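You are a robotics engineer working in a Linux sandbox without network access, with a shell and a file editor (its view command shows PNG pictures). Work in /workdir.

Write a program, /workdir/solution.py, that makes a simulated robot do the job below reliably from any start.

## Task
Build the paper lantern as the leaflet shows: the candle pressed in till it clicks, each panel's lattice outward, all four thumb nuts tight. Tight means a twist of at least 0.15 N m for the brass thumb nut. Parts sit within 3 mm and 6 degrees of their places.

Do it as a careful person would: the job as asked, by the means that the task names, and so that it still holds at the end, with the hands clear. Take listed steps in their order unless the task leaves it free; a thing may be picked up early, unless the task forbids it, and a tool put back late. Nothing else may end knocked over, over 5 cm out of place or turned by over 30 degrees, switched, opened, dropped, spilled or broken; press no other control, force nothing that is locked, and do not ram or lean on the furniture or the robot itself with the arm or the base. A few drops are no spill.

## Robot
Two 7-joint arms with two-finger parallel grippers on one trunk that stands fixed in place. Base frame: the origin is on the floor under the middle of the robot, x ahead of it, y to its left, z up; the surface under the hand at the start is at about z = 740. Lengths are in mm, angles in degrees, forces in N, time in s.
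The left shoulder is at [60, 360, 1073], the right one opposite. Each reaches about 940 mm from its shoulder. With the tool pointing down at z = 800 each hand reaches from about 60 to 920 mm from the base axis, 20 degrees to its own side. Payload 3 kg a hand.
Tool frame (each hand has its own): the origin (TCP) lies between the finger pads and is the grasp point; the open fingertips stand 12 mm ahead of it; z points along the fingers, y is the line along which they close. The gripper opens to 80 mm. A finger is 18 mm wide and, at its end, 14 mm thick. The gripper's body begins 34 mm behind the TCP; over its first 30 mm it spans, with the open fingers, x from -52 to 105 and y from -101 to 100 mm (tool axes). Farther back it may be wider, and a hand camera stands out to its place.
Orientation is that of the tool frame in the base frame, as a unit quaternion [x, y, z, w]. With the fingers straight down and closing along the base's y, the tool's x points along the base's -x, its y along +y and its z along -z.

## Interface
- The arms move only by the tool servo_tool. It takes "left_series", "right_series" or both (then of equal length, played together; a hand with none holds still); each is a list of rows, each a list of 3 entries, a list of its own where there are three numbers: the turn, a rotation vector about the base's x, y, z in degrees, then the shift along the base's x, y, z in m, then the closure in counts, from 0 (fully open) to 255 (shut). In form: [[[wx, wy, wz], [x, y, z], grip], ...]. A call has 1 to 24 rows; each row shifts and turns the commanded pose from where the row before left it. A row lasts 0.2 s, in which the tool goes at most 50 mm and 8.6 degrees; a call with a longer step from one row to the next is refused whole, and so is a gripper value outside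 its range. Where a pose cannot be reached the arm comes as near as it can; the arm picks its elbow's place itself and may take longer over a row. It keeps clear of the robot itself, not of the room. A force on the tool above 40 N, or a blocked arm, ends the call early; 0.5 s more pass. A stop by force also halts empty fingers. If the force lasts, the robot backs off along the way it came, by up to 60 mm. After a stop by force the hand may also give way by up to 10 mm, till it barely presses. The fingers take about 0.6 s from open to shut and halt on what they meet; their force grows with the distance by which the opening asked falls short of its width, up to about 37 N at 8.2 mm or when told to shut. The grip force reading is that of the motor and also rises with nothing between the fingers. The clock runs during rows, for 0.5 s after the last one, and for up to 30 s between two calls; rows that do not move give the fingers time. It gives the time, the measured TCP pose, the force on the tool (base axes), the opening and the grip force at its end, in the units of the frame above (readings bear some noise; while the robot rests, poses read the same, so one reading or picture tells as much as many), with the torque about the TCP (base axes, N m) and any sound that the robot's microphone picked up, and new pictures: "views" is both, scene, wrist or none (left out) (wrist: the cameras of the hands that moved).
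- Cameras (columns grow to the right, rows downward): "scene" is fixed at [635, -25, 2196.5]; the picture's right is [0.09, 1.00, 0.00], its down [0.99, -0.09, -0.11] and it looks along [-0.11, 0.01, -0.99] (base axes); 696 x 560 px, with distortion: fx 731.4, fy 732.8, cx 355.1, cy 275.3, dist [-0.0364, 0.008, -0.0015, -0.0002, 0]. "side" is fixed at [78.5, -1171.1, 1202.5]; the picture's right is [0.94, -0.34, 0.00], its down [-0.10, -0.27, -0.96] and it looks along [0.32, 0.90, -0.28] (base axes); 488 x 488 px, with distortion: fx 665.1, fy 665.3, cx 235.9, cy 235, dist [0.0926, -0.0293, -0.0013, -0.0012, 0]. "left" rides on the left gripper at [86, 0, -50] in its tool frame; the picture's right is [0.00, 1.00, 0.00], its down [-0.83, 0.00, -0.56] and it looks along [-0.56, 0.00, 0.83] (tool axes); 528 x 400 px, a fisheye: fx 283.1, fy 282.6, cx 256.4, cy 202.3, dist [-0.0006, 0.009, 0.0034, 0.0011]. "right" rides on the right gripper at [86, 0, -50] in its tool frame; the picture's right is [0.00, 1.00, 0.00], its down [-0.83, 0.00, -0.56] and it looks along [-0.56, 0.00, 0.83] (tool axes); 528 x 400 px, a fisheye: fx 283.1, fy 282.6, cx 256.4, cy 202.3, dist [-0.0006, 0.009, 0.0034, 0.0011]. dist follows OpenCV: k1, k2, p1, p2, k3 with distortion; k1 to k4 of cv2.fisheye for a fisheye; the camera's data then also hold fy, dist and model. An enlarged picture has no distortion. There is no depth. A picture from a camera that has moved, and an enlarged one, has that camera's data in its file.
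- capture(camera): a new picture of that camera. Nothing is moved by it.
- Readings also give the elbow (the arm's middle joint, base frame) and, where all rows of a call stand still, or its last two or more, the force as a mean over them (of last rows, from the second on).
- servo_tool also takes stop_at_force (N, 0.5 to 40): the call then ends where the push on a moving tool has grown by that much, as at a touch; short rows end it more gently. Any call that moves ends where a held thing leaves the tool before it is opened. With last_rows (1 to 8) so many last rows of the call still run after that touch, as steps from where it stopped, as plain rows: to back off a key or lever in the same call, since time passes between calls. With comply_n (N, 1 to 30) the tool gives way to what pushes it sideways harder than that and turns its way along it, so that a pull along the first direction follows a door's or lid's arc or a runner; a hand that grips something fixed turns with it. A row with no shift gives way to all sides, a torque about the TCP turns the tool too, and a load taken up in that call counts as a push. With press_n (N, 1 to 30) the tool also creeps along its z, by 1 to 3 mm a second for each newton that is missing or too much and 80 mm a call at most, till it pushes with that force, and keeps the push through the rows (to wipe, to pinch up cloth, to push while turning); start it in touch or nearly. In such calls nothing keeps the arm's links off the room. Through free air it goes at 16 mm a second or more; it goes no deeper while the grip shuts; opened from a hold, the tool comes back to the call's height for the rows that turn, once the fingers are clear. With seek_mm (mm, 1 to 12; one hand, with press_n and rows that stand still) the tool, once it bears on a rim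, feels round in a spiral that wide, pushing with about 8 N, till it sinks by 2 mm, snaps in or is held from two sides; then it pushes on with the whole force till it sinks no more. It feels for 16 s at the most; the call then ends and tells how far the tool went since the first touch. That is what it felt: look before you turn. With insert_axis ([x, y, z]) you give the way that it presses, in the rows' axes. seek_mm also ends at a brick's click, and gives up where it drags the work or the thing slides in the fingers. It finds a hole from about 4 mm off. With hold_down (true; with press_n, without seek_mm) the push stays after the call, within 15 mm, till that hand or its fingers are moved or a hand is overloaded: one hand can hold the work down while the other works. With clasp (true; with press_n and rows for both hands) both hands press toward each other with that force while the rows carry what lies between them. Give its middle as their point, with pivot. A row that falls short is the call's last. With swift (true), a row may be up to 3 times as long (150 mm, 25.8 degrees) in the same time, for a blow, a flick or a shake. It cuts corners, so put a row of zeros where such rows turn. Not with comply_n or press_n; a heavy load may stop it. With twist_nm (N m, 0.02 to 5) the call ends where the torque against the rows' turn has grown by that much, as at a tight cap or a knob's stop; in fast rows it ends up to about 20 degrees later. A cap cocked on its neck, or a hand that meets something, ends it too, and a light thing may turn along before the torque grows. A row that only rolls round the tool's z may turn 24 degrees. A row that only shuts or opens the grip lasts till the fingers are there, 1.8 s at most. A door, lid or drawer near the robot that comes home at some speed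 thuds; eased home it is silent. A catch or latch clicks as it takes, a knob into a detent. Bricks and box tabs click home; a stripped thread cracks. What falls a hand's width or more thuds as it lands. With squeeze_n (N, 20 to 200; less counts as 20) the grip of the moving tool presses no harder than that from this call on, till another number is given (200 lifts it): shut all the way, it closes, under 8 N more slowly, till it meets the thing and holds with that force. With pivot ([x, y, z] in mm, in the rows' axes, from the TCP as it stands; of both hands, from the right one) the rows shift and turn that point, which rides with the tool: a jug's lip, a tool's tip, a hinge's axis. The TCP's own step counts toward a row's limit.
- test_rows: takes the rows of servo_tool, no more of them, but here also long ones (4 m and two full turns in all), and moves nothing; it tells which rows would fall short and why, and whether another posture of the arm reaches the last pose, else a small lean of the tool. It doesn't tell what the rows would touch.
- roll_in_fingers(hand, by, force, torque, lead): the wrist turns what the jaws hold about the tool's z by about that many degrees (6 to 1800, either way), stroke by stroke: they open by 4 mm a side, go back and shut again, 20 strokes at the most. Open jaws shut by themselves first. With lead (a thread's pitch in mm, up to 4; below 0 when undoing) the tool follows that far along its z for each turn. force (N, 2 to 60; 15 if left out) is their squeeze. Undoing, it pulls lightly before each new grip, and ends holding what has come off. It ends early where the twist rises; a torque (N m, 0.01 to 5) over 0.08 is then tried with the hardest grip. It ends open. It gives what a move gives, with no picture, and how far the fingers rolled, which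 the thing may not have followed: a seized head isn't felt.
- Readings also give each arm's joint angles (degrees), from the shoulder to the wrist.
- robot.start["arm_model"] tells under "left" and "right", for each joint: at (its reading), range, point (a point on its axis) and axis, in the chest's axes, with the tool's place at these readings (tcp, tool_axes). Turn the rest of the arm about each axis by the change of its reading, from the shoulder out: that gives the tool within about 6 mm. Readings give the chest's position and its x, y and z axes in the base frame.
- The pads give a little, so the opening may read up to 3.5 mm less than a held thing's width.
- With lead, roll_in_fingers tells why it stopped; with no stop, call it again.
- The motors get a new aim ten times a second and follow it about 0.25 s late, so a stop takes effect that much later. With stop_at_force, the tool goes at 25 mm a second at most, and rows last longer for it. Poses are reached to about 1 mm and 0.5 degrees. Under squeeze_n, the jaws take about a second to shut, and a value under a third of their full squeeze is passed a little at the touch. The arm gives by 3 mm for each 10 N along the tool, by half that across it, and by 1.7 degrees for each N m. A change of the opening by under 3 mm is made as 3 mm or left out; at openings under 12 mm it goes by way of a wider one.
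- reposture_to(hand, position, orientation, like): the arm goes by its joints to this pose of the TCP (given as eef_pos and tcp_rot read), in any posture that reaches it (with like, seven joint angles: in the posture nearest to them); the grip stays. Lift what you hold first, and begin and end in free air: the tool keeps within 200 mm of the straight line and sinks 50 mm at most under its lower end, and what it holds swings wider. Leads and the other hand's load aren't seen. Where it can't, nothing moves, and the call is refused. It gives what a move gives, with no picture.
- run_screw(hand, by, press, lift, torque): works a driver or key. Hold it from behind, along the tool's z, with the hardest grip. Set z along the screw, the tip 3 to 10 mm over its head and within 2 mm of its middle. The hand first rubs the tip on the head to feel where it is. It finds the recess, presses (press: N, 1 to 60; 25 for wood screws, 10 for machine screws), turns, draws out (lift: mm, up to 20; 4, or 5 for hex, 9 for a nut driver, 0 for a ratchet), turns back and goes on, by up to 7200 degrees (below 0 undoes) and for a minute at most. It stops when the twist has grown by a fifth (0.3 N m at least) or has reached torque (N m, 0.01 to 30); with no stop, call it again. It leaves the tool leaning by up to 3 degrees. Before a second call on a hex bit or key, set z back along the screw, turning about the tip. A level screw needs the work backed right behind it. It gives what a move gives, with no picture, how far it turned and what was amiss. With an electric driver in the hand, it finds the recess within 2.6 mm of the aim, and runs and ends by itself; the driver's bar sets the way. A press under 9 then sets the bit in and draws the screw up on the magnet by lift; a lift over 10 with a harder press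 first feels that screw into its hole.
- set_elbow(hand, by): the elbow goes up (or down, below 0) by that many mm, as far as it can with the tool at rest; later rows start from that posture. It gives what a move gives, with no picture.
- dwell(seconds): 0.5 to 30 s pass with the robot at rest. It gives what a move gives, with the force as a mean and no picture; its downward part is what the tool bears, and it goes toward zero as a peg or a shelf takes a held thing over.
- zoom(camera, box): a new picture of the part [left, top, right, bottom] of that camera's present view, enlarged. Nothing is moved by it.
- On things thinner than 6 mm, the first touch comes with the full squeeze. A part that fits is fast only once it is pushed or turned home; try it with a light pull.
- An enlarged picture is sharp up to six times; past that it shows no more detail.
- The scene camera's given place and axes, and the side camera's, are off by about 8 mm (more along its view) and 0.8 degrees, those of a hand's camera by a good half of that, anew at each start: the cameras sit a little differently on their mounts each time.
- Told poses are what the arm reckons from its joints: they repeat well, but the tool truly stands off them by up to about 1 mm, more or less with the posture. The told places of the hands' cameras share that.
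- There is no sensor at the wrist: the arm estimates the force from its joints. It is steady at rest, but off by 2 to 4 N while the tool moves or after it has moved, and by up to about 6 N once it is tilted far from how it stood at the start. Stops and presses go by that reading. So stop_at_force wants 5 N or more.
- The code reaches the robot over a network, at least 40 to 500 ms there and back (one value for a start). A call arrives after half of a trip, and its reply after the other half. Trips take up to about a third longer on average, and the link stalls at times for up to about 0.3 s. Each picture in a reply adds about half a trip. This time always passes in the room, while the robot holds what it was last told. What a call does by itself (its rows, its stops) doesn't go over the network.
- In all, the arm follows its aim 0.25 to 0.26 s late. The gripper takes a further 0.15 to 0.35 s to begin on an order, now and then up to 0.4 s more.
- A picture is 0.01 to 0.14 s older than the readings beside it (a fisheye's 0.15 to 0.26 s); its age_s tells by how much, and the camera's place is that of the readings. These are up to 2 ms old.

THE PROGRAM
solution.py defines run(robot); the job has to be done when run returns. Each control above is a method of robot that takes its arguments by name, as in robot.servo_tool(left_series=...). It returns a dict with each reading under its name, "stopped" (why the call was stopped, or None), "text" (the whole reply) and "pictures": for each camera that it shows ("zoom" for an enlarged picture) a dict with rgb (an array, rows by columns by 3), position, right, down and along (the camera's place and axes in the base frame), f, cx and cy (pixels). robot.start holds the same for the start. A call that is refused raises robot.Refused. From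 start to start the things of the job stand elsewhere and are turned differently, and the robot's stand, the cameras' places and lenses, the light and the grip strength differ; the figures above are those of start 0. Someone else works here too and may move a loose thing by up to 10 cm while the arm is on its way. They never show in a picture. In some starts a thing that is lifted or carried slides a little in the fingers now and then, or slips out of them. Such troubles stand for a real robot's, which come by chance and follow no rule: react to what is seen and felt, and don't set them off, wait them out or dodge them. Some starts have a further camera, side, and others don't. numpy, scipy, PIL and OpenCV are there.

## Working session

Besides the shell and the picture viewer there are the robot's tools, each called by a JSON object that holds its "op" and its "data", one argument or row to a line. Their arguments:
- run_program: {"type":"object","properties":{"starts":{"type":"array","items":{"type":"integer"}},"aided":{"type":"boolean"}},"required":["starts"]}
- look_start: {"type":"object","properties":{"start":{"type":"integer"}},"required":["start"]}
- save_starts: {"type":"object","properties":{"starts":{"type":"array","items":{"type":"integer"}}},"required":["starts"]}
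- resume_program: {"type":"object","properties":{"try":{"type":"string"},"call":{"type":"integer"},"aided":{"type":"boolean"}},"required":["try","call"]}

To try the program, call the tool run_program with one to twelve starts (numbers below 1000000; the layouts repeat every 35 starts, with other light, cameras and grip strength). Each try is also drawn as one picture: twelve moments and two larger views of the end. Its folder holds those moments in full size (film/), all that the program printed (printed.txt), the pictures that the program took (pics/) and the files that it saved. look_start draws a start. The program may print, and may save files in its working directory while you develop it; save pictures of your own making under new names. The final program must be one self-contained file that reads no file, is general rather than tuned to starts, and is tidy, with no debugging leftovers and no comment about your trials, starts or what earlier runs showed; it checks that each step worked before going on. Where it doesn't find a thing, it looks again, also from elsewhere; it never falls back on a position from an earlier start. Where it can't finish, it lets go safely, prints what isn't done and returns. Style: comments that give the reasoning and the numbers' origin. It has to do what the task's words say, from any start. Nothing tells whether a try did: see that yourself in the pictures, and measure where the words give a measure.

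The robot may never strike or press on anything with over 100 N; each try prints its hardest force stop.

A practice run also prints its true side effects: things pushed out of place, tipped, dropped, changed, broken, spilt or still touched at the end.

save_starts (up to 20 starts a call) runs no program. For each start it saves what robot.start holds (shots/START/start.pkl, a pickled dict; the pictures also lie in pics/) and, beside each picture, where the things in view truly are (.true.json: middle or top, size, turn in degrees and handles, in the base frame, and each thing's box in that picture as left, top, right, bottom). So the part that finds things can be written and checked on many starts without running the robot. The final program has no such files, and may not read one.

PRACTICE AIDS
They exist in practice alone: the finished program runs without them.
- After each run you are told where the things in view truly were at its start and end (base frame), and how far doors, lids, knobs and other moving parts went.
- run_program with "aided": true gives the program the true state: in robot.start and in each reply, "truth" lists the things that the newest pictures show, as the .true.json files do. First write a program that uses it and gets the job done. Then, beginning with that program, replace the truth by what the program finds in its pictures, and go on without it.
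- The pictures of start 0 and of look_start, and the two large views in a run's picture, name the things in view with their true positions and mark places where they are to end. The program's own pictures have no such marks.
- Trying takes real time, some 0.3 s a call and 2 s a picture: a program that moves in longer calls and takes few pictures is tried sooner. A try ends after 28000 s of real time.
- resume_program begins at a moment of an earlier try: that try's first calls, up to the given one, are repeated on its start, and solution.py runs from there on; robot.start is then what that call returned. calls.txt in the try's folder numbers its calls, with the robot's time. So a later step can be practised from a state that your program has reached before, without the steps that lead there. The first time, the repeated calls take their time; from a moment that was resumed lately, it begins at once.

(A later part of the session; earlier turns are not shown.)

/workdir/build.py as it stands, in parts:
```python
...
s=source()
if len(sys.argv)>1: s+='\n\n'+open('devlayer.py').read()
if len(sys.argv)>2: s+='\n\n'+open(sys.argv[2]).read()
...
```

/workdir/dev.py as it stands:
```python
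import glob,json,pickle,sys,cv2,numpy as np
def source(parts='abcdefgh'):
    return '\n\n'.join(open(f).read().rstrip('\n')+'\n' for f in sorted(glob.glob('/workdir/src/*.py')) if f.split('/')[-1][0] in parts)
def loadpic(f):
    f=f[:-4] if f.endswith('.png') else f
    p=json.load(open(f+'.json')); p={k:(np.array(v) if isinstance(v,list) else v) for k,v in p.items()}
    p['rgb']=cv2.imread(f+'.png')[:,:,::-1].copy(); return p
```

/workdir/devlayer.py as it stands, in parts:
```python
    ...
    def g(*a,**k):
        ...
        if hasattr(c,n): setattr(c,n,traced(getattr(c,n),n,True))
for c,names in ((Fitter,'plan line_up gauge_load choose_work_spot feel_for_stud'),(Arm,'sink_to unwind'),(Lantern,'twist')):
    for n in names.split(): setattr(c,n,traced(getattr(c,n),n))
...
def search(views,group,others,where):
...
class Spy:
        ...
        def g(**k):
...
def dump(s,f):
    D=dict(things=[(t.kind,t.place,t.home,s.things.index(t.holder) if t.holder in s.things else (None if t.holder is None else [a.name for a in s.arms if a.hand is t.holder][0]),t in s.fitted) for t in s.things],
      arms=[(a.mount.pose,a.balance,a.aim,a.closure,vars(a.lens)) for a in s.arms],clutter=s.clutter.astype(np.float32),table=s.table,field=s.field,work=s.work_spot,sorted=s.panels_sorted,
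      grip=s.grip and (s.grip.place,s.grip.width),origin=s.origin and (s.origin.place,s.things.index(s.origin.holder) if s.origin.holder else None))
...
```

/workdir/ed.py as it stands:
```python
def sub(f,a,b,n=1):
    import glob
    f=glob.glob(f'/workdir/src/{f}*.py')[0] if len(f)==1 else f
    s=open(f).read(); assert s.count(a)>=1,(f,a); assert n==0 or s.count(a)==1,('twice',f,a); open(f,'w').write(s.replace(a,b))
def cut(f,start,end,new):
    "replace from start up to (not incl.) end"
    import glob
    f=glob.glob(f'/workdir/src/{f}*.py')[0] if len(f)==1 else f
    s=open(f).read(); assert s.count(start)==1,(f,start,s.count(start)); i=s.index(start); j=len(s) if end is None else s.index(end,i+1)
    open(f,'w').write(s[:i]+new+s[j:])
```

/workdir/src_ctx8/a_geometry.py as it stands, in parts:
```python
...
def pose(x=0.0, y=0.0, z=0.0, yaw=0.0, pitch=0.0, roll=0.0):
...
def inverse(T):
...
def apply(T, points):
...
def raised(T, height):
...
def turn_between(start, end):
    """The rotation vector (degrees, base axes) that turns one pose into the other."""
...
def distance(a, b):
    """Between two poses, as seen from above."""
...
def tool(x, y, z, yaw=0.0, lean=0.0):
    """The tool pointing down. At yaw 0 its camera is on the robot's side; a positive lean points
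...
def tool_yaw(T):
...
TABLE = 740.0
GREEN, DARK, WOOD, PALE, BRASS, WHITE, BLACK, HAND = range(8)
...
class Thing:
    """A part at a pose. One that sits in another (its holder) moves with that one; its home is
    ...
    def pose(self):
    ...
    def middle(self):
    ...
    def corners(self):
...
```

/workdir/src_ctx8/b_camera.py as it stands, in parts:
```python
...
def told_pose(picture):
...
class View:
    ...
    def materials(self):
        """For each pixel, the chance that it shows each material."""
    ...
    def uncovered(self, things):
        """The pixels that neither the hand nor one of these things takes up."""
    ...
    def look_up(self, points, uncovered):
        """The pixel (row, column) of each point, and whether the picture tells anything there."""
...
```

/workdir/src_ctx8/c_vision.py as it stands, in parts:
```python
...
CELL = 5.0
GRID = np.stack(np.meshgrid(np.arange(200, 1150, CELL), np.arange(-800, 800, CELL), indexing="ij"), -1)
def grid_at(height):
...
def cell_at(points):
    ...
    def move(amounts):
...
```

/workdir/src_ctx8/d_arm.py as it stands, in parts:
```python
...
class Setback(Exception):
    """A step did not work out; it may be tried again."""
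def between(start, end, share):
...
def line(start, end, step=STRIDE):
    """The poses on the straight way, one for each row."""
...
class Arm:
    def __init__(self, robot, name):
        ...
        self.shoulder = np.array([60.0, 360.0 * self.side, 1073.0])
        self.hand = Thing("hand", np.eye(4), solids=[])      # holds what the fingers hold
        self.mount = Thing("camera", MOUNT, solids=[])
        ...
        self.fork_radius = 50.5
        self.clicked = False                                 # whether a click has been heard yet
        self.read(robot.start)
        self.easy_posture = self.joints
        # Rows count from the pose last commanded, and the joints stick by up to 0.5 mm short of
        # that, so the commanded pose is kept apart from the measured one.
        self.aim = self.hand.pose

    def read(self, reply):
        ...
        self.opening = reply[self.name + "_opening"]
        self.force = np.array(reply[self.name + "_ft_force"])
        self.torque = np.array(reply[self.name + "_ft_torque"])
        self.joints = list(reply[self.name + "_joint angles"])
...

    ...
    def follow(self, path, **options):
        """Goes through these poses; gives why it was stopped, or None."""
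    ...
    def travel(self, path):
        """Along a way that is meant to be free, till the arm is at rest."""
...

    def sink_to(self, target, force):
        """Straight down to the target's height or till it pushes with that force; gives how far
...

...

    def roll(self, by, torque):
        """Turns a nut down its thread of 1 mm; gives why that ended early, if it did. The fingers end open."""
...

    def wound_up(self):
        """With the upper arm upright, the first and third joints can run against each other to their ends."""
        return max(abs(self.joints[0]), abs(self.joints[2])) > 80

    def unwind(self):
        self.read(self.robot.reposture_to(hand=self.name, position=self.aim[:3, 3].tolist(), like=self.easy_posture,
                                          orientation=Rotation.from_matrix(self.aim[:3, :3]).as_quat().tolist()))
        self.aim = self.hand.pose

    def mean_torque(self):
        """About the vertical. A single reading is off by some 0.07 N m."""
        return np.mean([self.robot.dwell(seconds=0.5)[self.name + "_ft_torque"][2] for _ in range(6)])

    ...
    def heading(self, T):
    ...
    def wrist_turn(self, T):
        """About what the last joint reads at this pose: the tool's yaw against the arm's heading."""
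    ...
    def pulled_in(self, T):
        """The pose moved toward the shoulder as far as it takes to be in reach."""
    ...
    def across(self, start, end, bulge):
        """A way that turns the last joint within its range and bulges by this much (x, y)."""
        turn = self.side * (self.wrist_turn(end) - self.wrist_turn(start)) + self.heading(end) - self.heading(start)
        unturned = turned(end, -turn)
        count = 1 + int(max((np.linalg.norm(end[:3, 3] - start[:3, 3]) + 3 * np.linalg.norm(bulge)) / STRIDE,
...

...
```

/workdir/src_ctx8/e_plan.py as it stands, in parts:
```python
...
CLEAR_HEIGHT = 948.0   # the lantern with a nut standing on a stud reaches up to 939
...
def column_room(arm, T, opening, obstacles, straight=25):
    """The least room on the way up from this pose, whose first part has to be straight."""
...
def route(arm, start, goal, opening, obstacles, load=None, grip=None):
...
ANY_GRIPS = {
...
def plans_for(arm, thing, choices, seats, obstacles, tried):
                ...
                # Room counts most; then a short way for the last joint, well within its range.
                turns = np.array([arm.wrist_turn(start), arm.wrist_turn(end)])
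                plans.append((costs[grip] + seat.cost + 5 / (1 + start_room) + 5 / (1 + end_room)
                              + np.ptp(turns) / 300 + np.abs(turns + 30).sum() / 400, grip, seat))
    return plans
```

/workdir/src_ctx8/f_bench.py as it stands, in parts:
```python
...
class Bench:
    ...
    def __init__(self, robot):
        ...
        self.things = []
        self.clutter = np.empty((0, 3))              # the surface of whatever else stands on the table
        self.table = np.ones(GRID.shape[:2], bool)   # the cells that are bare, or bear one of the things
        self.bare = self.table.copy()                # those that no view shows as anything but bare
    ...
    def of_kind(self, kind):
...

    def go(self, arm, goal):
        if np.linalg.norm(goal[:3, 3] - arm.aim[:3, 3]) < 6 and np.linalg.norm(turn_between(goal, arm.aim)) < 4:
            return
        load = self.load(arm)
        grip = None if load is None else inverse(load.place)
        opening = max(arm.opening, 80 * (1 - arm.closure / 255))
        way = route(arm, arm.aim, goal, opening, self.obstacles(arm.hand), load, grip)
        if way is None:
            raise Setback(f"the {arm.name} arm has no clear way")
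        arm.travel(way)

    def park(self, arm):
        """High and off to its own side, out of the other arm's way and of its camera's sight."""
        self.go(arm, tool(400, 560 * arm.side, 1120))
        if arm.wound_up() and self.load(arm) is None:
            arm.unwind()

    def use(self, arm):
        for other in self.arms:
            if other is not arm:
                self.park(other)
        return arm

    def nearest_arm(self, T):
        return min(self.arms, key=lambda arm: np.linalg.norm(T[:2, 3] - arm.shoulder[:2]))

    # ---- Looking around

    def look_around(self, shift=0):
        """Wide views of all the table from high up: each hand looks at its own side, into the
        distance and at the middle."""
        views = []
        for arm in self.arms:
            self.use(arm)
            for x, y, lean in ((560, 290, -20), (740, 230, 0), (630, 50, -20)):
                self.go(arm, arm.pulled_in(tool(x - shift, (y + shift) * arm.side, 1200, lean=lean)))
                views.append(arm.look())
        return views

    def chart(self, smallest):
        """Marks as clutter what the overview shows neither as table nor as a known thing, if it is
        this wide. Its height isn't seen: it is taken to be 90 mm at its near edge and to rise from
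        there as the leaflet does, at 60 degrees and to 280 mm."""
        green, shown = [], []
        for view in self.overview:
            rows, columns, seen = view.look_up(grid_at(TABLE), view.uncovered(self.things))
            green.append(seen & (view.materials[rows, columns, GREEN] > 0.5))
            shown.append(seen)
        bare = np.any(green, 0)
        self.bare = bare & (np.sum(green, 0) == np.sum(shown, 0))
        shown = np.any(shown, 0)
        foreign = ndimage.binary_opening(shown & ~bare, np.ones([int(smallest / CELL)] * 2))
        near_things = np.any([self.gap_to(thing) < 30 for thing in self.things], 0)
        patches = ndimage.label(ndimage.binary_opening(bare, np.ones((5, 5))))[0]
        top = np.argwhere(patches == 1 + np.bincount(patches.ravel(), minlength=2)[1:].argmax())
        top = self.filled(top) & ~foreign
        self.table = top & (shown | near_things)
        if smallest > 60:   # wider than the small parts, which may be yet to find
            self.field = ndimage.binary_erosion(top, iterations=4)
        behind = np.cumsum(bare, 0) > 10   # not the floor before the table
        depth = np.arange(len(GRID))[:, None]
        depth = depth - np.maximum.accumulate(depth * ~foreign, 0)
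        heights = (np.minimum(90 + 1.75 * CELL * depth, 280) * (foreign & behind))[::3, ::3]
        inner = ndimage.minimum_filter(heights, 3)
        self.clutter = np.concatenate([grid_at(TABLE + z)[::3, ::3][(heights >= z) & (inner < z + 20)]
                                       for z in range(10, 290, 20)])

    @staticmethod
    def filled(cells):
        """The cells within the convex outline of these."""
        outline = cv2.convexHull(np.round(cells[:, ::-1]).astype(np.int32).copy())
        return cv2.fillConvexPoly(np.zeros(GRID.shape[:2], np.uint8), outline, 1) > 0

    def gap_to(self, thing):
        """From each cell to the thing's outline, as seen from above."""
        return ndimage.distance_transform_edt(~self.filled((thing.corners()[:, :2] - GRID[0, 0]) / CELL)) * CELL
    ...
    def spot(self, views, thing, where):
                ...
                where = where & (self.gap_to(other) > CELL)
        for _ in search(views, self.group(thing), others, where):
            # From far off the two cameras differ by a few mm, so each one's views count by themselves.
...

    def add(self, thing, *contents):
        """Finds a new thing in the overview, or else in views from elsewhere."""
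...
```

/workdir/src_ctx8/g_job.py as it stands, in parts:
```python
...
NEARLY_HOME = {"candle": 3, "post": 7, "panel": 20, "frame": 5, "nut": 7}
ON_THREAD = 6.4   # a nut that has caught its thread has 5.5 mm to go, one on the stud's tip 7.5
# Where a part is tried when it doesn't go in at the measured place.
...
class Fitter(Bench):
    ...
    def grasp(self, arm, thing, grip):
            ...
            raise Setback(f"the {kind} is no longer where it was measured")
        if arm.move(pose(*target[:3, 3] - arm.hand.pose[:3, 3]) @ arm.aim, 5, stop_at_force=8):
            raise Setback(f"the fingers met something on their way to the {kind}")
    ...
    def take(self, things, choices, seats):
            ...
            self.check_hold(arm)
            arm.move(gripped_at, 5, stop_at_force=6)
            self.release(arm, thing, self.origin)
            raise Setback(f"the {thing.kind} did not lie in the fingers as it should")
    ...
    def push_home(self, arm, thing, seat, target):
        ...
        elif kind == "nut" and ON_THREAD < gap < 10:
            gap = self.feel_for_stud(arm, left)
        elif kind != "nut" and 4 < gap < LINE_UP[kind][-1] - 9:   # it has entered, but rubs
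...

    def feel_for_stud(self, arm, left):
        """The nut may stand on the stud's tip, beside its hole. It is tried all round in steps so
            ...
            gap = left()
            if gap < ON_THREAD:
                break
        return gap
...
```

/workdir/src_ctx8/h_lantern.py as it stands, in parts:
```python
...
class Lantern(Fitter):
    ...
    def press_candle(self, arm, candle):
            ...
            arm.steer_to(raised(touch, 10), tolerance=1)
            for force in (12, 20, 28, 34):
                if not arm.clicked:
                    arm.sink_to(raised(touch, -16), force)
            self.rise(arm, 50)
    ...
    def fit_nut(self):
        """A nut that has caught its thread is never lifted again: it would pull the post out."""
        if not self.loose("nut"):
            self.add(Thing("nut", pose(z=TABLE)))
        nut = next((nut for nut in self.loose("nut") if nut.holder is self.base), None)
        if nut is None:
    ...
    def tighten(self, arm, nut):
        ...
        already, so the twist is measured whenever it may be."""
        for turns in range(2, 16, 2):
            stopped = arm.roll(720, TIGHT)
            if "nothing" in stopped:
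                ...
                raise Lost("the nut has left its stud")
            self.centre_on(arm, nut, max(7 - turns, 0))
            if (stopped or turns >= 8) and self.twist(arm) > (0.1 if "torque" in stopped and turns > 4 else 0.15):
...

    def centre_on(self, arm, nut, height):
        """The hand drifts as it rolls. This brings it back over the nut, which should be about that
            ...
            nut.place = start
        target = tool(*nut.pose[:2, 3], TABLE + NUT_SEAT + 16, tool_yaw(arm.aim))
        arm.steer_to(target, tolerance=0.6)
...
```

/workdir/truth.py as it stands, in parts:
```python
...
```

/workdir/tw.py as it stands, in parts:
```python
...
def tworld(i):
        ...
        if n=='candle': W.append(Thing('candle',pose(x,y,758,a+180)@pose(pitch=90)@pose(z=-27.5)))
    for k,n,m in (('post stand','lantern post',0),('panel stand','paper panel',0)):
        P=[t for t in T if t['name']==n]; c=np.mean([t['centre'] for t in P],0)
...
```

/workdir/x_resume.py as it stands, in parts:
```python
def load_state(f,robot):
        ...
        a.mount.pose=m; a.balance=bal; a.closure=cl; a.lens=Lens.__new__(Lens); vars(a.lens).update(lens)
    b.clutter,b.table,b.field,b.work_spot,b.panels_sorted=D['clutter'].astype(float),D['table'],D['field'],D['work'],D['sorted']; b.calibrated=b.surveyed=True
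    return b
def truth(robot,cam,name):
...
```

View /workdir/m.png

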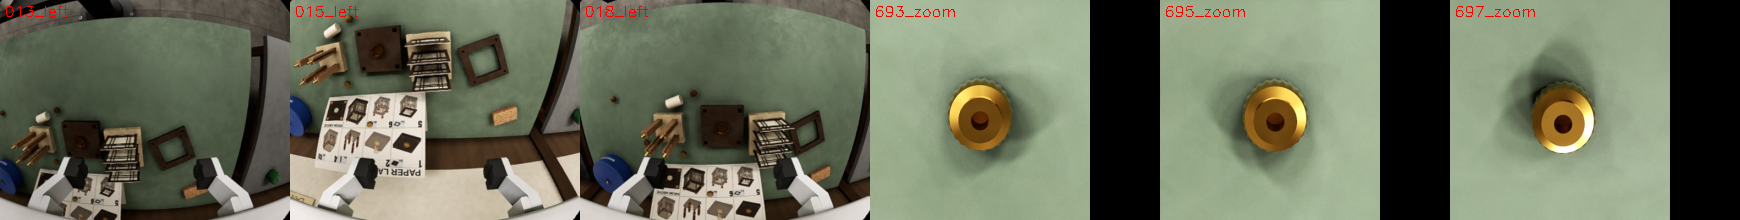

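```bash
cd /workdir; cat > /tmp/e1.py <<'E'
import sys; sys.path.insert(0,'/workdir')
from ed import *
# ---- arm
sub('d','''        self.clicked = False                                 # whether a click has been heard yet
''','''        self.clicked = False                                 # whether a click has been heard yet
        self.stuck = False                                   # whether it has fallen short in its present posture
''')
sub('d','''        self.force = np.array(reply[self.name + "_ft_force"])
''','''        self.squeeze = reply[self.name + "_finger_force"]
''')
sub('d','''            self.aim = self.hand.pose
            raise Setback(f"the {self.name} arm fell short of its goal")''','''            self.aim, self.stuck = self.hand.pose, True
            raise Setback(f"the {self.name} arm fell short of its goal")''')
sub('d','''            self.aim = self.hand.pose
            raise Setback(f"the {self.name} arm fell short while it lined up")''','''            self.aim, self.stuck = self.hand.pose, True
            raise Setback(f"the {self.name} arm fell short while it lined up")''')
cut('d','    def sink_to(self','    def roll(self','''    def feel_along(self, shift, force, last=14.0):
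        """Moves by this much or till it pushes with that force; tells whether it does. A stop comes
        0.25 s late, which adds 20 N at full speed, so the last mm are taken at 10 mm a second."""
        end = pose(*shift) @ self.aim
        near = between(self.aim, end, max(0.0, 1 - last / max(np.linalg.norm(shift), 1)))
        return self.follow(line(self.aim, near, 5) + line(near, end, 2), stop_at_force=force) is not None

    def sink_to(self, target, force, last=14.0):
        """Straight down to the target's height or till it pushes with that force; gives how far
        over the target it ended."""
        self.feel_along((0, 0, target[2, 3] - self.hand.pose[2, 3]), force, last)
        return self.hand.pose[2, 3] - target[2, 3]

    def open_to(self, width, **options):
        """The fingers may be so late to begin that the call ends before they are there."""
        self.closure = int(round(255 * (1 - width / 80)))
        for _ in range(3):
            self.follow([self.aim], **options)
            if abs(self.opening - width) < 3.2 or (self.opening > width and self.squeeze > 15):
                break

''')
cut('d','    def wound_up(self','    def mean_torque','''    def wound_up(self):
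        """With the upper arm upright, the first and third joints can run against each other to their
        ends, or the elbow can swing out backward."""
        return max(abs(self.joints[0]), abs(self.joints[2])) > 80 or self.joints[1] < -38

    def reposture(self, T):
        self.read(self.robot.reposture_to(hand=self.name, position=T[:3, 3].tolist(), like=self.easy_posture,
                                          orientation=Rotation.from_matrix(T[:3, :3]).as_quat().tolist()))
        self.aim, self.stuck = self.hand.pose, False

''')
sub('d','''        turn = self.side * (self.wrist_turn(end) - self.wrist_turn(start)) + self.heading(end) - self.heading(start)
''','''        first = self.wrist_turn(start)
        if distance(start, self.aim) < 1:   # near the joint's ends only its reading tells which of them it is
            first += 360 * round((self.joints[6] - first) / 360)
        turn = self.side * (self.wrist_turn(end) - first) + self.heading(end) - self.heading(start)
''')
sub('d','''        self.hand = Thing("hand"''','''        self.parking = tool(400, 560 * self.side, 1120)      # out of the other arm's way and of its camera's sight
        self.hand = Thing("hand"''')
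# ---- plan
sub('e','''                turns = np.array([arm.wrist_turn(start), arm.wrist_turn(end)])
                plans.append((costs[grip] + seat.cost + 5 / (1 + start_room) + 5 / (1 + end_room)
                              + np.ptp(turns) / 300 + np.abs(turns + 30).sum() / 400, grip, seat))''','''                turns = np.array([arm.wrist_turn(start), arm.wrist_turn(end)]) + 40
                strain = np.ptp(turns) / 300 + (np.abs(turns) / 400 + (np.abs(turns) - 100).clip(0) / 80).sum()
                plans.append((costs[grip] + seat.cost + 5 / (1 + start_room) + 5 / (1 + end_room) + strain, grip, seat))''')
# ---- bench
cut('f','    def go(self, arm, goal)','    def use(self','''    def go(self, arm, goal):
        """An arm that falls short gets a better posture and a second try."""
        if not arm.stuck:
            try:
                return self.go_by_rows(arm, goal)
            except Setback:
                if not arm.stuck:
                    raise
        self.unwind(arm)
        return self.go_by_rows(arm, goal)

    def go_by_rows(self, arm, goal):
        if np.linalg.norm(goal[:3, 3] - arm.aim[:3, 3]) < 6 and np.linalg.norm(turn_between(goal, arm.aim)) < 4:
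            return
        load = self.load(arm)
        grip = None if load is None else inverse(load.place)
        opening = max(arm.opening, 80 * (1 - arm.closure / 255))
        way = route(arm, arm.aim, goal, opening, self.obstacles(arm.hand), load, grip)
        if way is None:
            raise Setback(f"the {arm.name} arm has no clear way")
        arm.travel(way)

    def unwind(self, arm):
        """By its joints to its parking place. It begins high up, as the tool may sink by 50 mm."""
        lowest = CLEAR_HEIGHT + 50 + (35 if self.load(arm) is None else 130)
        if arm.aim[2, 3] < lowest:
            arm.follow([arm.pulled_in(T) for T in line(arm.aim, raised(arm.aim, lowest + 40 - arm.aim[2, 3]), 20)])
            arm.aim = arm.hand.pose
        if arm.aim[2, 3] < lowest:
            raise Setback(f"the {arm.name} arm can't rise")
        arm.reposture(raised(arm.parking, max(lowest - arm.parking[2, 3], 0)))

    def park(self, arm):
        self.go(arm, arm.parking)
        if arm.wound_up():
            self.unwind(arm)

''')
cut('f','    def chart(self','    @staticmethod','''    def chart(self, smallest):
        """Whatever the overview shows neither as table nor as a known thing, and at least this wide,
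        is foreign."""
        green, shown = [], []
        for view in self.overview:
            rows, columns, seen = view.look_up(grid_at(TABLE), view.uncovered(self.things))
            green.append(seen & (view.materials[rows, columns, GREEN] > 0.5))
            shown.append(seen)
        bare = np.any(green, 0)
        self.bare = bare & (np.sum(green, 0) == np.sum(shown, 0))
        shown = np.any(shown, 0)
        foreign = ndimage.binary_opening(shown & ~bare, np.ones([int(smallest / CELL)] * 2))
        near_things = np.any([self.gap_to(thing) < 30 for thing in self.things], 0)
        patches = ndimage.label(ndimage.binary_opening(bare, np.ones((5, 5))))[0]
        top = np.argwhere(patches == 1 + np.bincount(patches.ravel(), minlength=2)[1:].argmax())
        top = self.filled(top) & ~foreign
        self.table = top & (shown | near_things)
        if smallest > 60:   # wider than the small parts, which may be yet to find
            self.field = ndimage.binary_erosion(top, iterations=4)
        # Neither shadows, nor nuts, nor the floor before the table are in the way.
        self.raise_clutter(ndimage.binary_opening(foreign, np.ones((10, 10))) & (np.cumsum(bare, 0) > 10))

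    def raise_clutter(self, cells):
        """The height of what covers these cells isn't seen. The leaflet, which is some 420 mm wide,
        rises from its near edge at 60 degrees and to 280 mm; the rest is taken to be like it, but
        90 mm high at its edge."""
        depth = np.arange(len(GRID))[:, None]
        depth = depth - np.maximum.accumulate(depth * ~cells, 0)
        leaflet = ndimage.binary_dilation(ndimage.binary_opening(cells, np.ones((8, 64))), iterations=20)
        self.heights = np.minimum(np.where(leaflet, 30, 90) + 1.75 * CELL * depth, 280) * cells
        heights = self.heights[::3, ::3]
        inner = ndimage.minimum_filter(heights, 3)
        self.clutter = np.concatenate([grid_at(TABLE + z)[::3, ::3][(heights >= z) & (inner < z + 20)]
                                       for z in range(10, 290, 20)])

''')
sub('f','''        self.clutter = np.empty((0, 3))              # the surface of whatever else stands on the table
''','''        self.heights = np.zeros(GRID.shape[:2])      # of whatever else stands on the table, cell by cell
        self.clutter = np.empty((0, 3))              # its surface
''')
cut('f','        for _ in search(views, self.group(thing), others, where):','    def add(self','''        # The leaflet may hide a thing from one camera, and from far off the two differ by a few mm.
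        each = [[view for view in views if view.mount is arm.mount] for arm in self.arms]
        for some in [views] + each * all(each):
            for _ in search(some, self.group(thing), others, where):
                for own in filter(None, each[::-self.nearest_arm(thing.pose).side]):
                    share = self.measure(own, thing, 8, least)
                    if share > SURE:
                        return True
                    if share > best[0]:
                        best = share, thing.pose
            if best[0]:
                break
        thing.pose = best[1]
        return best[0] > 0

''')
# ---- job
sub('g','ON_THREAD = 6.4   # a nut that has caught its thread has 5.5 mm to go, one on the stud\'s tip 7.5','ON_THREAD = 6.0   # a nut that has caught its thread has some 5 mm to go, one on the stud\'s tip 7')
sub('g','''        if arm.move(pose(*target[:3, 3] - arm.hand.pose[:3, 3]) @ arm.aim, 5, stop_at_force=8):''','''        if arm.feel_along(target[:3, 3] - arm.hand.pose[:3, 3], 8, 8):''')
sub('g','gap = self.feel_for_stud(arm, left)','gap = self.feel_for_stud(arm, left, gap)')
sub('g','def feel_for_stud(self, arm, left):','def feel_for_stud(self, arm, left, first):')
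sub('g','''            if gap < ON_THREAD:
                break''','''            if gap < first - 0.9:
                break''')
sub('g','''            arm.move(gripped_at, 5, stop_at_force=6)
''','''            arm.feel_along(gripped_at[:3, 3] - arm.aim[:3, 3], 6)
''')
sub('h','''            for force in (12, 20, 28, 34):
                if not arm.clicked:
                    arm.sink_to(raised(touch, -16), force)''','''            for force, slow in ((18, 30), (26, 30), (34, 30), (34, 0)):
                if not arm.clicked:
                    arm.sink_to(raised(touch, -16), force, slow)''')
sub('h','''        if not self.loose("nut"):
            self.add(''','''        if not self.loose("nut"):
            self.overview = self.look_around()
            self.add(''')
sub('h','''        for turns in range(2, 16, 2):
''','''        yaw = tool_yaw(arm.aim)
        for turns in range(2, 16, 2):
''')
sub('h','self.centre_on(arm, nut, max(7 - turns, 0))','self.centre_on(arm, nut, max(7 - turns, 0), yaw)')
sub('h','def centre_on(self, arm, nut, height):','def centre_on(self, arm, nut, height, yaw):')
sub('h','TABLE + NUT_SEAT + 16, tool_yaw(arm.aim))','TABLE + NUT_SEAT + 16, yaw)')
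sub('devlayer.py',"(Arm,'sink_to unwind')","(Arm,'sink_to reposture')")
sub('devlayer.py',"clutter=s.clutter.astype(np.float32),","clutter=s.clutter.astype(np.float32),heights=s.heights.astype(np.float32),")
for f in ('sv.py','x_resume.py'):
    sub(f,"b.calibrated=b.surveyed=True","b.calibrated=b.surveyed=True\n    h=np.zeros(GRID.shape[:2]); np.maximum.at(h,cell_at(b.clutter),b.clutter[:,2]-740); b.raise_clutter(D['heights']>0 if 'heights' in D else ndimage.binary_opening(ndimage.maximum_filter(h,3)>0,np.ones((10,10))))")
E
python3 /tmp/e1.py; grep -n '\.force\b' src/*.py; cat t_sv.py | head -30
```

```text
from sv import *
for run in sys.argv[1:]:
    b=replay(run); OUT=b.out; t=time.time(); i=int(run.split('start')[1])
    if not hasattr(tw,'_f'): tw._f,tw._s=tw.fit,tw.search
    def fit2(views,unk,things,span,parts=None):
        r=tw._f(views,unk,things,span,parts); OUT.append(f"{r[0]:.2f}"); return r
    def s2(v,g,o,w):
        for r in tw._s(v,g,o,w): OUT.append(f"[{g[0].kind[:7]} {r:.2f}]"); yield r
    tw.fit,tw.search=fit2,s2
    try: b.survey()
    except (Setback,IndexError) as e: OUT.append('FAIL '+str(e))
    W=tworld(i%35); err=[]
    for t_ in b.things:
        if t_.holder is None: err.append(f"{t_.kind[:6]} {min(np.linalg.norm((t_.middle()-w.middle())[:2]) for w in W if w.kind==t_.kind):.1f}")
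    print(run,f'{time.time()-t:.0f}s',*OUT,'\n  ',*err,flush=True)
```

```bash
cd /workdir; cat > t_cl.py <<'E'
from sv import *
ims=[]
for run in sys.argv[1:]:
    b=replay(run); t0=time.time()
    try: b.survey()
    except Exception as e: print(run,'FAIL',repr(e))
    print(run,len(b.of_kind('nut')),b.out,round(time.time()-t0))
    im=np.zeros((*GRID.shape[:2],3),np.uint8); im[b.table]=(60,110,60); im[b.field&b.table]=(70,150,70)
    for t in b.things: im[b.filled((t.corners()[:,:2]-GRID[0,0])/CELL)]=(200,200,200)
    h=b.heights; im[h>0]=np.c_[255*(h[h>0]<90),h[h>0]*.9,255+0*h[h>0]]
    im=im[::-1,::-1].copy(); cv2.putText(im,run,(2,180),0,.4,(255,255,255)); ims.append(im)
while len(ims)%4: ims.append(0*ims[0])
cv2.imwrite('m.png',np.vstack([np.hstack(ims[i:i+4]) for i in range(0,len(ims),4)]))
E
python3 t_cl.py 035_start{22,24,38,49,53,47,69,28}
```

```text
035_start22 4 [] 19
035_start24 4 [] 10
035_start38 4 [] 10
035_start49 4 [] 16
035_start53 4 [] 28
035_start47 4 [] 12
035_start69 4 [] 20
035_start28 4 [] 10
```

View /workdir/m.png

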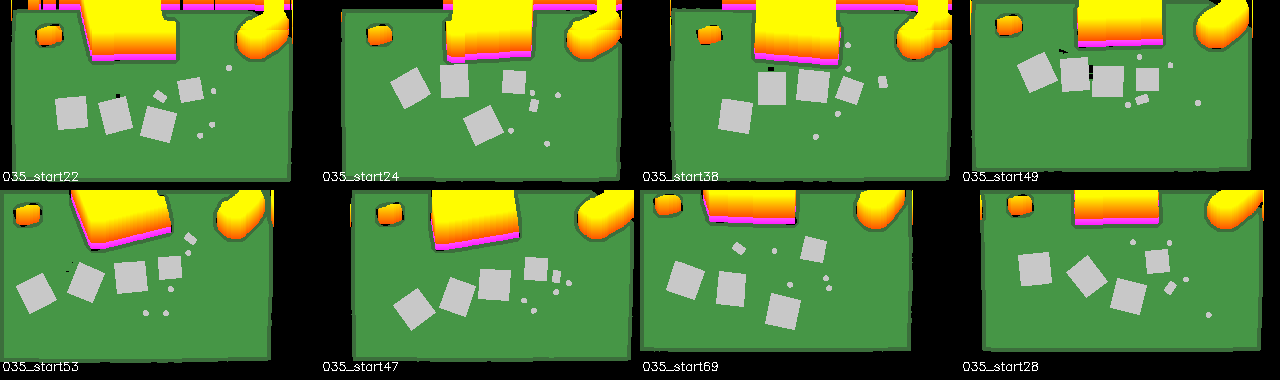

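```bash
cd /workdir; cat > /tmp/e1.py <<'E'
import sys; sys.path.insert(0,'/workdir')
from ed import *
cut('f','    def raise_clutter(self','        heights = self.heights[::3, ::3]','''    def raise_clutter(self, cells):
        """The height of what covers these cells isn't seen. The leaflet, the one thing over 280 mm
        wide, rises from its near edge at 60 degrees and to 280 mm; the rest is taken to be like it,
        but 90 mm high at its edge."""
        rows = np.arange(len(GRID))[:, None]
        heights = 90 + 1.75 * CELL * (rows - np.maximum.accumulate(rows * ~cells, 0))
        leaflet = ndimage.binary_opening(cells, np.ones((16, 56)))
        columns = np.flatnonzero(leaflet.any(0))[12:-12]
        if len(columns):
            edge = np.polyval(np.polyfit(columns, cells[:, columns].argmax(0), 1), np.arange(cells.shape[1]))
            heights = np.where(ndimage.binary_dilation(leaflet, iterations=20), 30 + 1.75 * CELL * (rows - edge).clip(0), heights)
        self.heights = np.minimum(heights, 280) * cells
''')
E
python3 /tmp/e1.py; python3 t_cl.py 035_start{22,24,53,69}; python3 t_d4.py | head -6
```

```text
035_start22 4 [] 17
035_start24 4 [] 11
035_start53 4 [] 23
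035_start69 4 [] 14
(800.0 130.4 748.0|-2.12 0.00 -88.14) (485.9 25.6 740.0|0.00 0.00 51.27)
(532.7 -11.9 770.0|0.00 0.00 51.27)
left (0.0 0.0 114.0|180.00 0.00 180.00) 698 -71 True True 9.1 132.4 | 514 89 3.2
left (0.0 0.0 114.0|180.00 -8.00 180.00) 708 -71 True True 11.2 128.0 | 515 89 0.0
left (0.0 0.0 114.0|180.00 8.00 180.00) 689 -71 True True 9.7 135.7 | 514 89 12.2
left (0.0 0.0 114.0|180.00 16.00 180.00) 682 -71 True True 10.0 139.3 | 516 89 13.3
```

View /workdir/m.png

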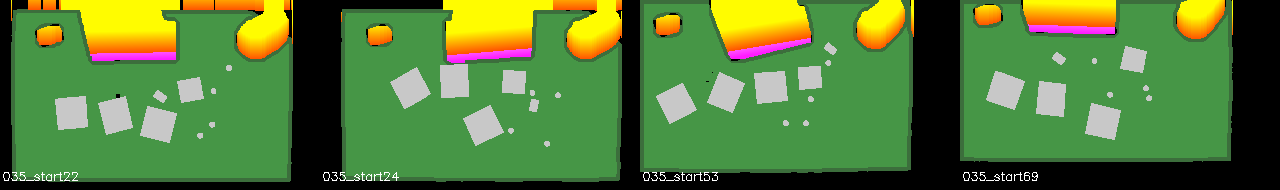

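```bash
cd /workdir; grep -n -i -E 'clutter|leaf' t_plan.py tw.py | cut -c1-220; cat > t_n.py <<'E'
from sv import *
b=replay('035_start38',Lantern); b.survey()
n=max(b.of_kind('nut'),key=lambda n:n.pose[0,3]); print(pp(n.pose))
b.things=[t for t in b.things if t.kind in('post stand','panel stand') or t is n]
ob=b.obstacles(n); a=b.arms[0]
for L in (708,716.5):
  a.longest=L
  r=[(round(column_room(a,n.pose@g.place,g.opening,ob),1),round(column_room(a,n.pose@g.place,g.opening,ob[len(b.clutter):]),1),pp(g.place)) for g in ANY_GRIPS['nut']]
  r=sorted([x for x in r if x[1]>0],reverse=True); print(L,len(r),r[:8])
c=b.clutter; print(c[(abs(c[:,0]-920)<8)&(c[:,1]<-150)&(c[:,1]>-300)&(c[:,2]>900)][:5])
E
python3 t_n.py
```

```text
(920.4 -242.7 740.0|0.00 0.00 -2.20)
708 10 [(0.0, np.float64(50.7), '(-7.0 0.0 17.0|180.00 -30.00 -0.00)'), (0.0, np.float64(49.8), '(-6.8 -1.8 17.0|180.00 -30.00 15.00)'), (0.0, np.float64(36.8), '(-6.8 1.8 17.0|180.00 -36.00 -15.00)'), (0.0, np.float64(32.0), '(-7.0 0.0 17.0|180.00 -36.00 -0.00)'), (0.0, np.float64(30.5), '(-6.8 -1.8 17.0|180.00 -36.00 15.00)'), (0.0, np.float64(20.8), '(-6.8 -1.8 17.0|-180.00 30.00 -165.00)'), (0.0, np.float64(15.0), '(-6.8 1.8 17.0|180.00 -42.00 -15.00)'), (0.0, np.float64(12.6), '(-7.0 0.0 17.0|180.00 -42.00 -0.00)')]
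716.5 20 [(0.0, np.float64(57.5), '(-6.8 1.8 17.0|180.00 -30.00 -15.00)'), (0.0, np.float64(50.7), '(-7.0 0.0 17.0|180.00 -30.00 -0.00)'), (0.0, np.float64(49.8), '(0.0 0.0 16.0|180.00 -30.00 -0.00)'), (0.0, np.float64(49.8), '(-6.8 -1.8 17.0|180.00 -30.00 15.00)'), (0.0, np.float64(48.7), '(0.0 0.0 16.0|180.00 -30.00 15.00)'), (0.0, np.float64(43.4), '(0.0 0.0 16.0|180.00 30.00 -150.00)'), (0.0, np.float64(40.7), '(-6.1 -3.5 17.0|180.00 30.00 -150.00)'), (0.0, np.float64(38.1), '(-6.1 3.5 17.0|180.00 -36.00 -30.00)')]
[[ 920. -200.  910.]
 [ 920. -185.  910.]
 [ 920. -170.  910.]
 [ 920. -155.  910.]
 [ 920. -200.  930.]]
```

```bash
cd /workdir; cat tw.py | head -40; python3 - <<'E'
from sv import *
ims=[]
for i in range(35):
    W=tworld(i); far=[t for t in W if t.kind in('nut','candle') and t.middle()[0]>800]
    p=loadpic(f'shots/{i}/pics/000_scene.png')
    if not far: continue
    C=told_pose(p); 
    def pr(P):
        q=apply(inverse(C),P); return np.array([p['cx'],p['cy']])+p['f']*q[...,:2]/q[...,2:]
    G=np.stack(np.meshgrid(np.arange(1100,650,-2.),np.arange(50,-450,-2.),indexing='ij'),-1); G=np.concatenate([G,np.full((*G.shape[:2],1),745.)],-1)
    u=pr(G).astype(np.float32); im=cv2.remap(p['rgb'],u[...,0],u[...,1],1)[:,:,::-1].copy()
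    for t in far: m=t.middle(); cv2.circle(im,(int((50-m[1])/2),int((1100-m[0])/2)),10,(0,0,255),1)
    cv2.putText(im,str(i),(2,215),0,.6,(0,255,255),2); ims.append(im)
print(len(ims))
while len(ims)%7: ims.append(0*ims[0])
cv2.imwrite('m.png',np.vstack([np.hstack(ims[i:i+7]) for i in range(0,len(ims),7)]))
E
```

```text
from dev import *
exec(source())
from truth import things as _things
def tworld(i):
    W=[]; T=_things(i); 
    for t in T:
        x,y,z=t['centre']; n=t['name']; a=t['yaw']
        if n=='lantern base': W.append(Thing('base',pose(x,y,740,a)))
        if n=='lantern top frame': W.append(Thing('frame',pose(x,y,740,a)))
        if n=='brass thumb nut': W.append(Thing('nut',pose(x,y,740,a)))
        if n=='lantern post': W.append(Thing('post',pose(x,y,768,a)))
        if n=='paper panel': W.append(Thing('panel',pose(x,y,748,a)))
        if n=='candle': W.append(Thing('candle',pose(x,y,758,a+180)@pose(pitch=90)@pose(z=-27.5)))
    for k,n,m in (('post stand','lantern post',0),('panel stand','paper panel',0)):
        P=[t for t in T if t['name']==n]; c=np.mean([t['centre'] for t in P],0)
        W.append(Thing(k,pose(c[0],c[1],740,P[0]['yaw'])))
    return W
def draw(view,things,scale=1):
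    im=np.clip(view.rgb,0,255).astype(np.uint8)[:,:,::-1].copy()
    if scale!=1: im=cv2.resize(im,None,fx=scale,fy=scale,interpolation=cv2.INTER_CUBIC)
    for t in things:
        T=t.pose; P=apply(T,np.concatenate([s.edge_points for s in t.solids])); G=np.concatenate([s.edge_tangents for s in t.solids])@T[:3,:3].T
        e=find_edges(view,P,G,things,0.8)
        if e is None: continue
        uv=(view.project(P[e[0]])+.5)*scale-.5
        for (u,v),w in zip(uv,e[4]): cv2.circle(im,(int(round(u)),int(round(v))),0 if scale*view.lens.focal[0]<700 else 1,(255,255,0) if w>0 else (255,0,255),-1)
    return im
def mkgroup(kind):
    t=Thing(kind,pose(600,0,740)); g=[t]
    if kind=='post stand': g+=[Thing('post',pose(30*i,30*j,28),t) for i,j in CORNERS]
    if kind=='panel stand': g+=[Thing('panel',pose(0,y,8),t) for y in(-60,-20,20,60)]
    if kind=='candle': t.pose=pose(600,0,758,pitch=90)
    return g
21
```

View /workdir/m.png

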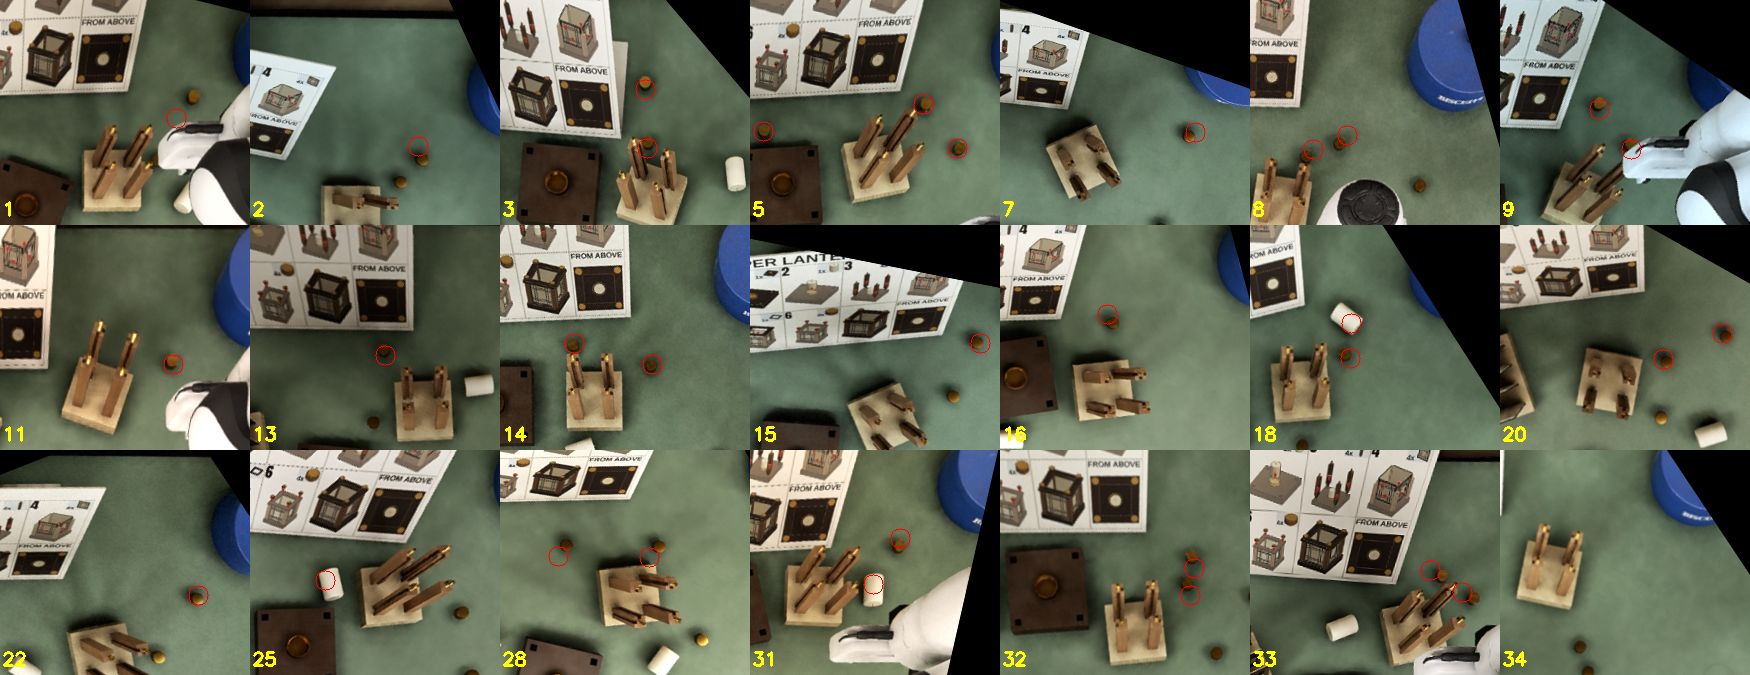

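```bash
cd /workdir; cat t_plan.py; cat > t_leaf.py <<'E'
from sv import *
import json
out={}
for i in range(35):
    p=loadpic(f'shots/{i}/pics/000_scene.png'); C=told_pose(p)
    K=np.array([[p['f'],0,p['cx']],[0,p.get('fy',p['f']),p['cy']],[0,0,1.]]); D=np.array(p['dist'])
    T=json.load(open(f'shots/{i}/pics/000_scene.true.json')); T=T if isinstance(T,list) else T['things']
    bx=[k for k in T[0] if 'box' in k][0]
    S=[t for t in T if t['name'] in('brass thumb nut','lantern base','lantern top frame','candle')]
    P=np.array([t['centre'] for t in S],float); U=np.array([[(t[bx][0]+t[bx][2])/2,(t[bx][1]+t[bx][3])/2] for t in S])
    def pr(P): return cv2.projectPoints(apply(inverse(C),P).reshape(-1,3),np.zeros(3),np.zeros(3),K,D)[0].reshape(*P.shape[:-1],2)
    off=np.median(U-pr(P),0)
    G=np.stack(np.meshgrid(np.arange(760,1100,2.),np.arange(-450,450,2.),indexing='ij'),-1); G=np.concatenate([G,np.full((*G.shape[:2],1),740.)],-1)
    u=(pr(G)+off).astype(np.float32); im=cv2.remap(p['rgb'],u[...,0],u[...,1],1).astype(float)
    g=np.median(im.reshape(-1,3)[(im[...,1]>im[...,0]*1.03).ravel()&(im[...,1]>1.1*im[...,2]).ravel()],0); n=im/g
    white=(n[...,0]>1.5)&(n[...,2]>1.55)
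    lab,k=ndimage.label(ndimage.binary_fill_holes(ndimage.binary_closing(white,iterations=2))); 
    cand=[(( lab==j).sum()*( (lab==j)[60:].sum()>500),j) for j in range(1,k+1)]
    m=lab==max(cand)[1]; m=ndimage.binary_opening(m,iterations=3)
    cols=np.flatnonzero(m.any(0)); fr=m[:,cols].argmax(0)
    best=(0,)
    rng=np.random.default_rng(0)
    for _ in range(400):
        a,b=rng.choice(len(cols),2,replace=False)
        s=(fr[a]-fr[b])/(cols[a]-cols[b])
        if abs(s)>.45: continue
        inl=np.abs(fr-fr[a]-s*(cols-cols[a]))<1.5
        if inl.sum()>best[0]: best=inl.sum(),inl
    inl=best[1]; s,c=np.polyfit(cols[inl],fr[inl],1); e=cols[inl][[0,-1]]
    A,B=[np.array([760+2*(s*q+c),-450+2*q]) for q in e]
    out[i]=(A,B); print(i,np.round(A),np.round(B),round(np.linalg.norm(A-B)),end=' | ')
pickle.dump(out,open('leaf.pkl','wb'))
E
python3 t_leaf.py
```

```text
# offline planner test: motion and vision stubbed
from tw import *
import time,sys
class FakeRobot:
    def __init__(s,i): s.start=pickle.load(open(f'shots/{i}/start.pkl','rb'))
    def test_rows(s,**k): return {}
    class Refused(Exception): pass
class Fake(Lantern):
    def survey(s):
        W=tworld(s.i); s.things=W; s.base=s.of_kind('base')[0]
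        for k in('post','panel'):
            for t in s.of_kind(k): t.hand_to(s.of_kind(k+' stand')[0])
        s.table=(GRID[...,0]>s.edge)&(np.abs(GRID[...,1])<720)
        for a in s.arms: a.aim=tool(400,560*a.side,1120)
        s.surveyed=True
    def go(s,arm,goal):
        load=s.load(arm); grip=None if load is None else inverse(load.place)
        way=route(arm,arm.aim,goal,arm.opening,s.obstacles(arm.hand),load,grip)
        if way is None: raise Setback('no way')
        arm.aim=goal; arm.hand.pose=goal; s.top=max(T[2,3] for T in way)
    def take(s,things,choices,seats):
        arm,thing,s.grip,seat=s.plan(things,choices,seats); grip=s.grip.place
        arm.opening=s.grip.opening; arm.closure=int(255*(1-arm.opening/80))
        s.go(arm,arm.pulled_in(raised(thing.pose@grip,HOVER[thing.kind])))
        T=thing.pose@grip; ob=s.obstacles(thing); E=seat.pose@grip
        s.log+=f' {arm.name[0]}:{thing.kind}{"" if seat.holder else "*"}'+(f'/{tilt_of(pose(pitch=180)@T):.0f}' if T[2,2]>-.999 else '')
        if s.grip.width==55: s.log+='ends'
        if thing.kind=='panel' and grip[2,3]>118: s.log+='^'
        r=min(column_room(arm,T,arm.opening,ob),column_room(arm,E,arm.opening,ob))
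        if r<2.9 and thing.kind not in('base',): s.log+=f'(r{r:.1f})'
        arm.hand.pose=T; h=s.lift(thing); thing.hand_to(arm.hand); arm.aim=arm.hand.pose=raised(T,h); arm.opening=s.grip.width; arm.closure=255
        return arm,thing,seat
    def put(s,arm,thing,seat):
        if thing.kind=='panel': s.show_to_camera(arm,thing,seat)
        s.go(arm,raised(seat.pose@inverse(thing.place),seat.heights(thing.kind)[0])); arm.aim=arm.hand.pose=seat.pose@inverse(thing.place)
        if thing.kind=='base': s.log+=f'[{seat.pose[0,3]:.0f},{seat.pose[1,3]:.0f},top{s.top:.0f}]'
    def approach(s,things,choices,seats):
        arm,thing,grip,seat=s.plan(things,choices,seats); s.log+=f' SLIDE{seat.pose[:2,3]-thing.pose[:2,3]}{np.round((thing.pose@grip.place)[:3,1],1)}'
        arm.move=lambda *a,**k:None; arm.open_to=lambda *a,**k:None
        return arm,thing,grip,seat
    def grasp(s,*a): pass
    def rise(s,*a): pass
    def gauge_load(s,*a): return True
    def release(s,arm,thing,seat):
        thing.hand_to(seat.holder); thing.pose=seat.pose; arm.opening=s.grip.opening; arm.aim=arm.hand.pose=arm.pulled_in(raised(arm.aim,HOVER[thing.kind]))
    def inspect(s,*a): return True
    def calibrate(s,arm): pass
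    def look_over(s,arm,thing,judge,lookouts): s.go(arm,arm.lookout(thing.middle(),*lookouts[0])); return 0
    def press_candle(s,arm,c): s.fitted.append(c)
    def sort_out_panels(s): s.panels_sorted=True
    def attempt(s,step,done,tries):
        for _ in range(tries):
            try: step()
            except Detour: pass
            if done(): return
        raise GiveUp('again')
    def fit_nut(s):
        places = [pose(PITCH * i, PITCH * j, NUT_SEAT, yaw) for i, j in CORNERS for yaw in (0, 120, 240)]
        arm,nut,seat=s.fit_part('nut',places)
        s.release(arm,nut,seat); s.fitted.append(nut)
for i in map(int,sys.argv[2:] if __name__=="__main__" else []):
    f=Fake(FakeRobot(i)); f.i=i; f.log=''; f.edge=int(sys.argv[1]); t=time.time()
    try: f.build()
    except (Setback,GiveUp) as e: f.log+=' FAIL'
    print(i,f.log.replace('r:','').replace('l:panel','P').replace('post','p').replace('nut','n'),f'{time.time()-t:.0f}s',flush=True)
0 [ 849. -158.] [835. 262.] 420 | 1 [ 882. -172.] [871. 242.] 414 | 2 [804. -16.] [883. 392.] 415 | 3 [ 822. -184.] [854. 238.] 423 | 4 [ 933. -294.] [904. 124.] 419 | 5 [ 926. -248.] [905. 172.] 421 | 6 [ 831. -136.] [864. 276.] 413 | 7 [901.   8.] [934. 322.] 316 | Traceback (most recent call last):
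  File "/workdir/t_leaf.py", line 10, in <module>
    P=np.array([t['centre'] for t in S],float); U=np.array([[(t[bx][0]+t[bx][2])/2,(t[bx][1]+t[bx][3])/2] for t in S])
                                                              ~^^^^
KeyError: 'box'
```

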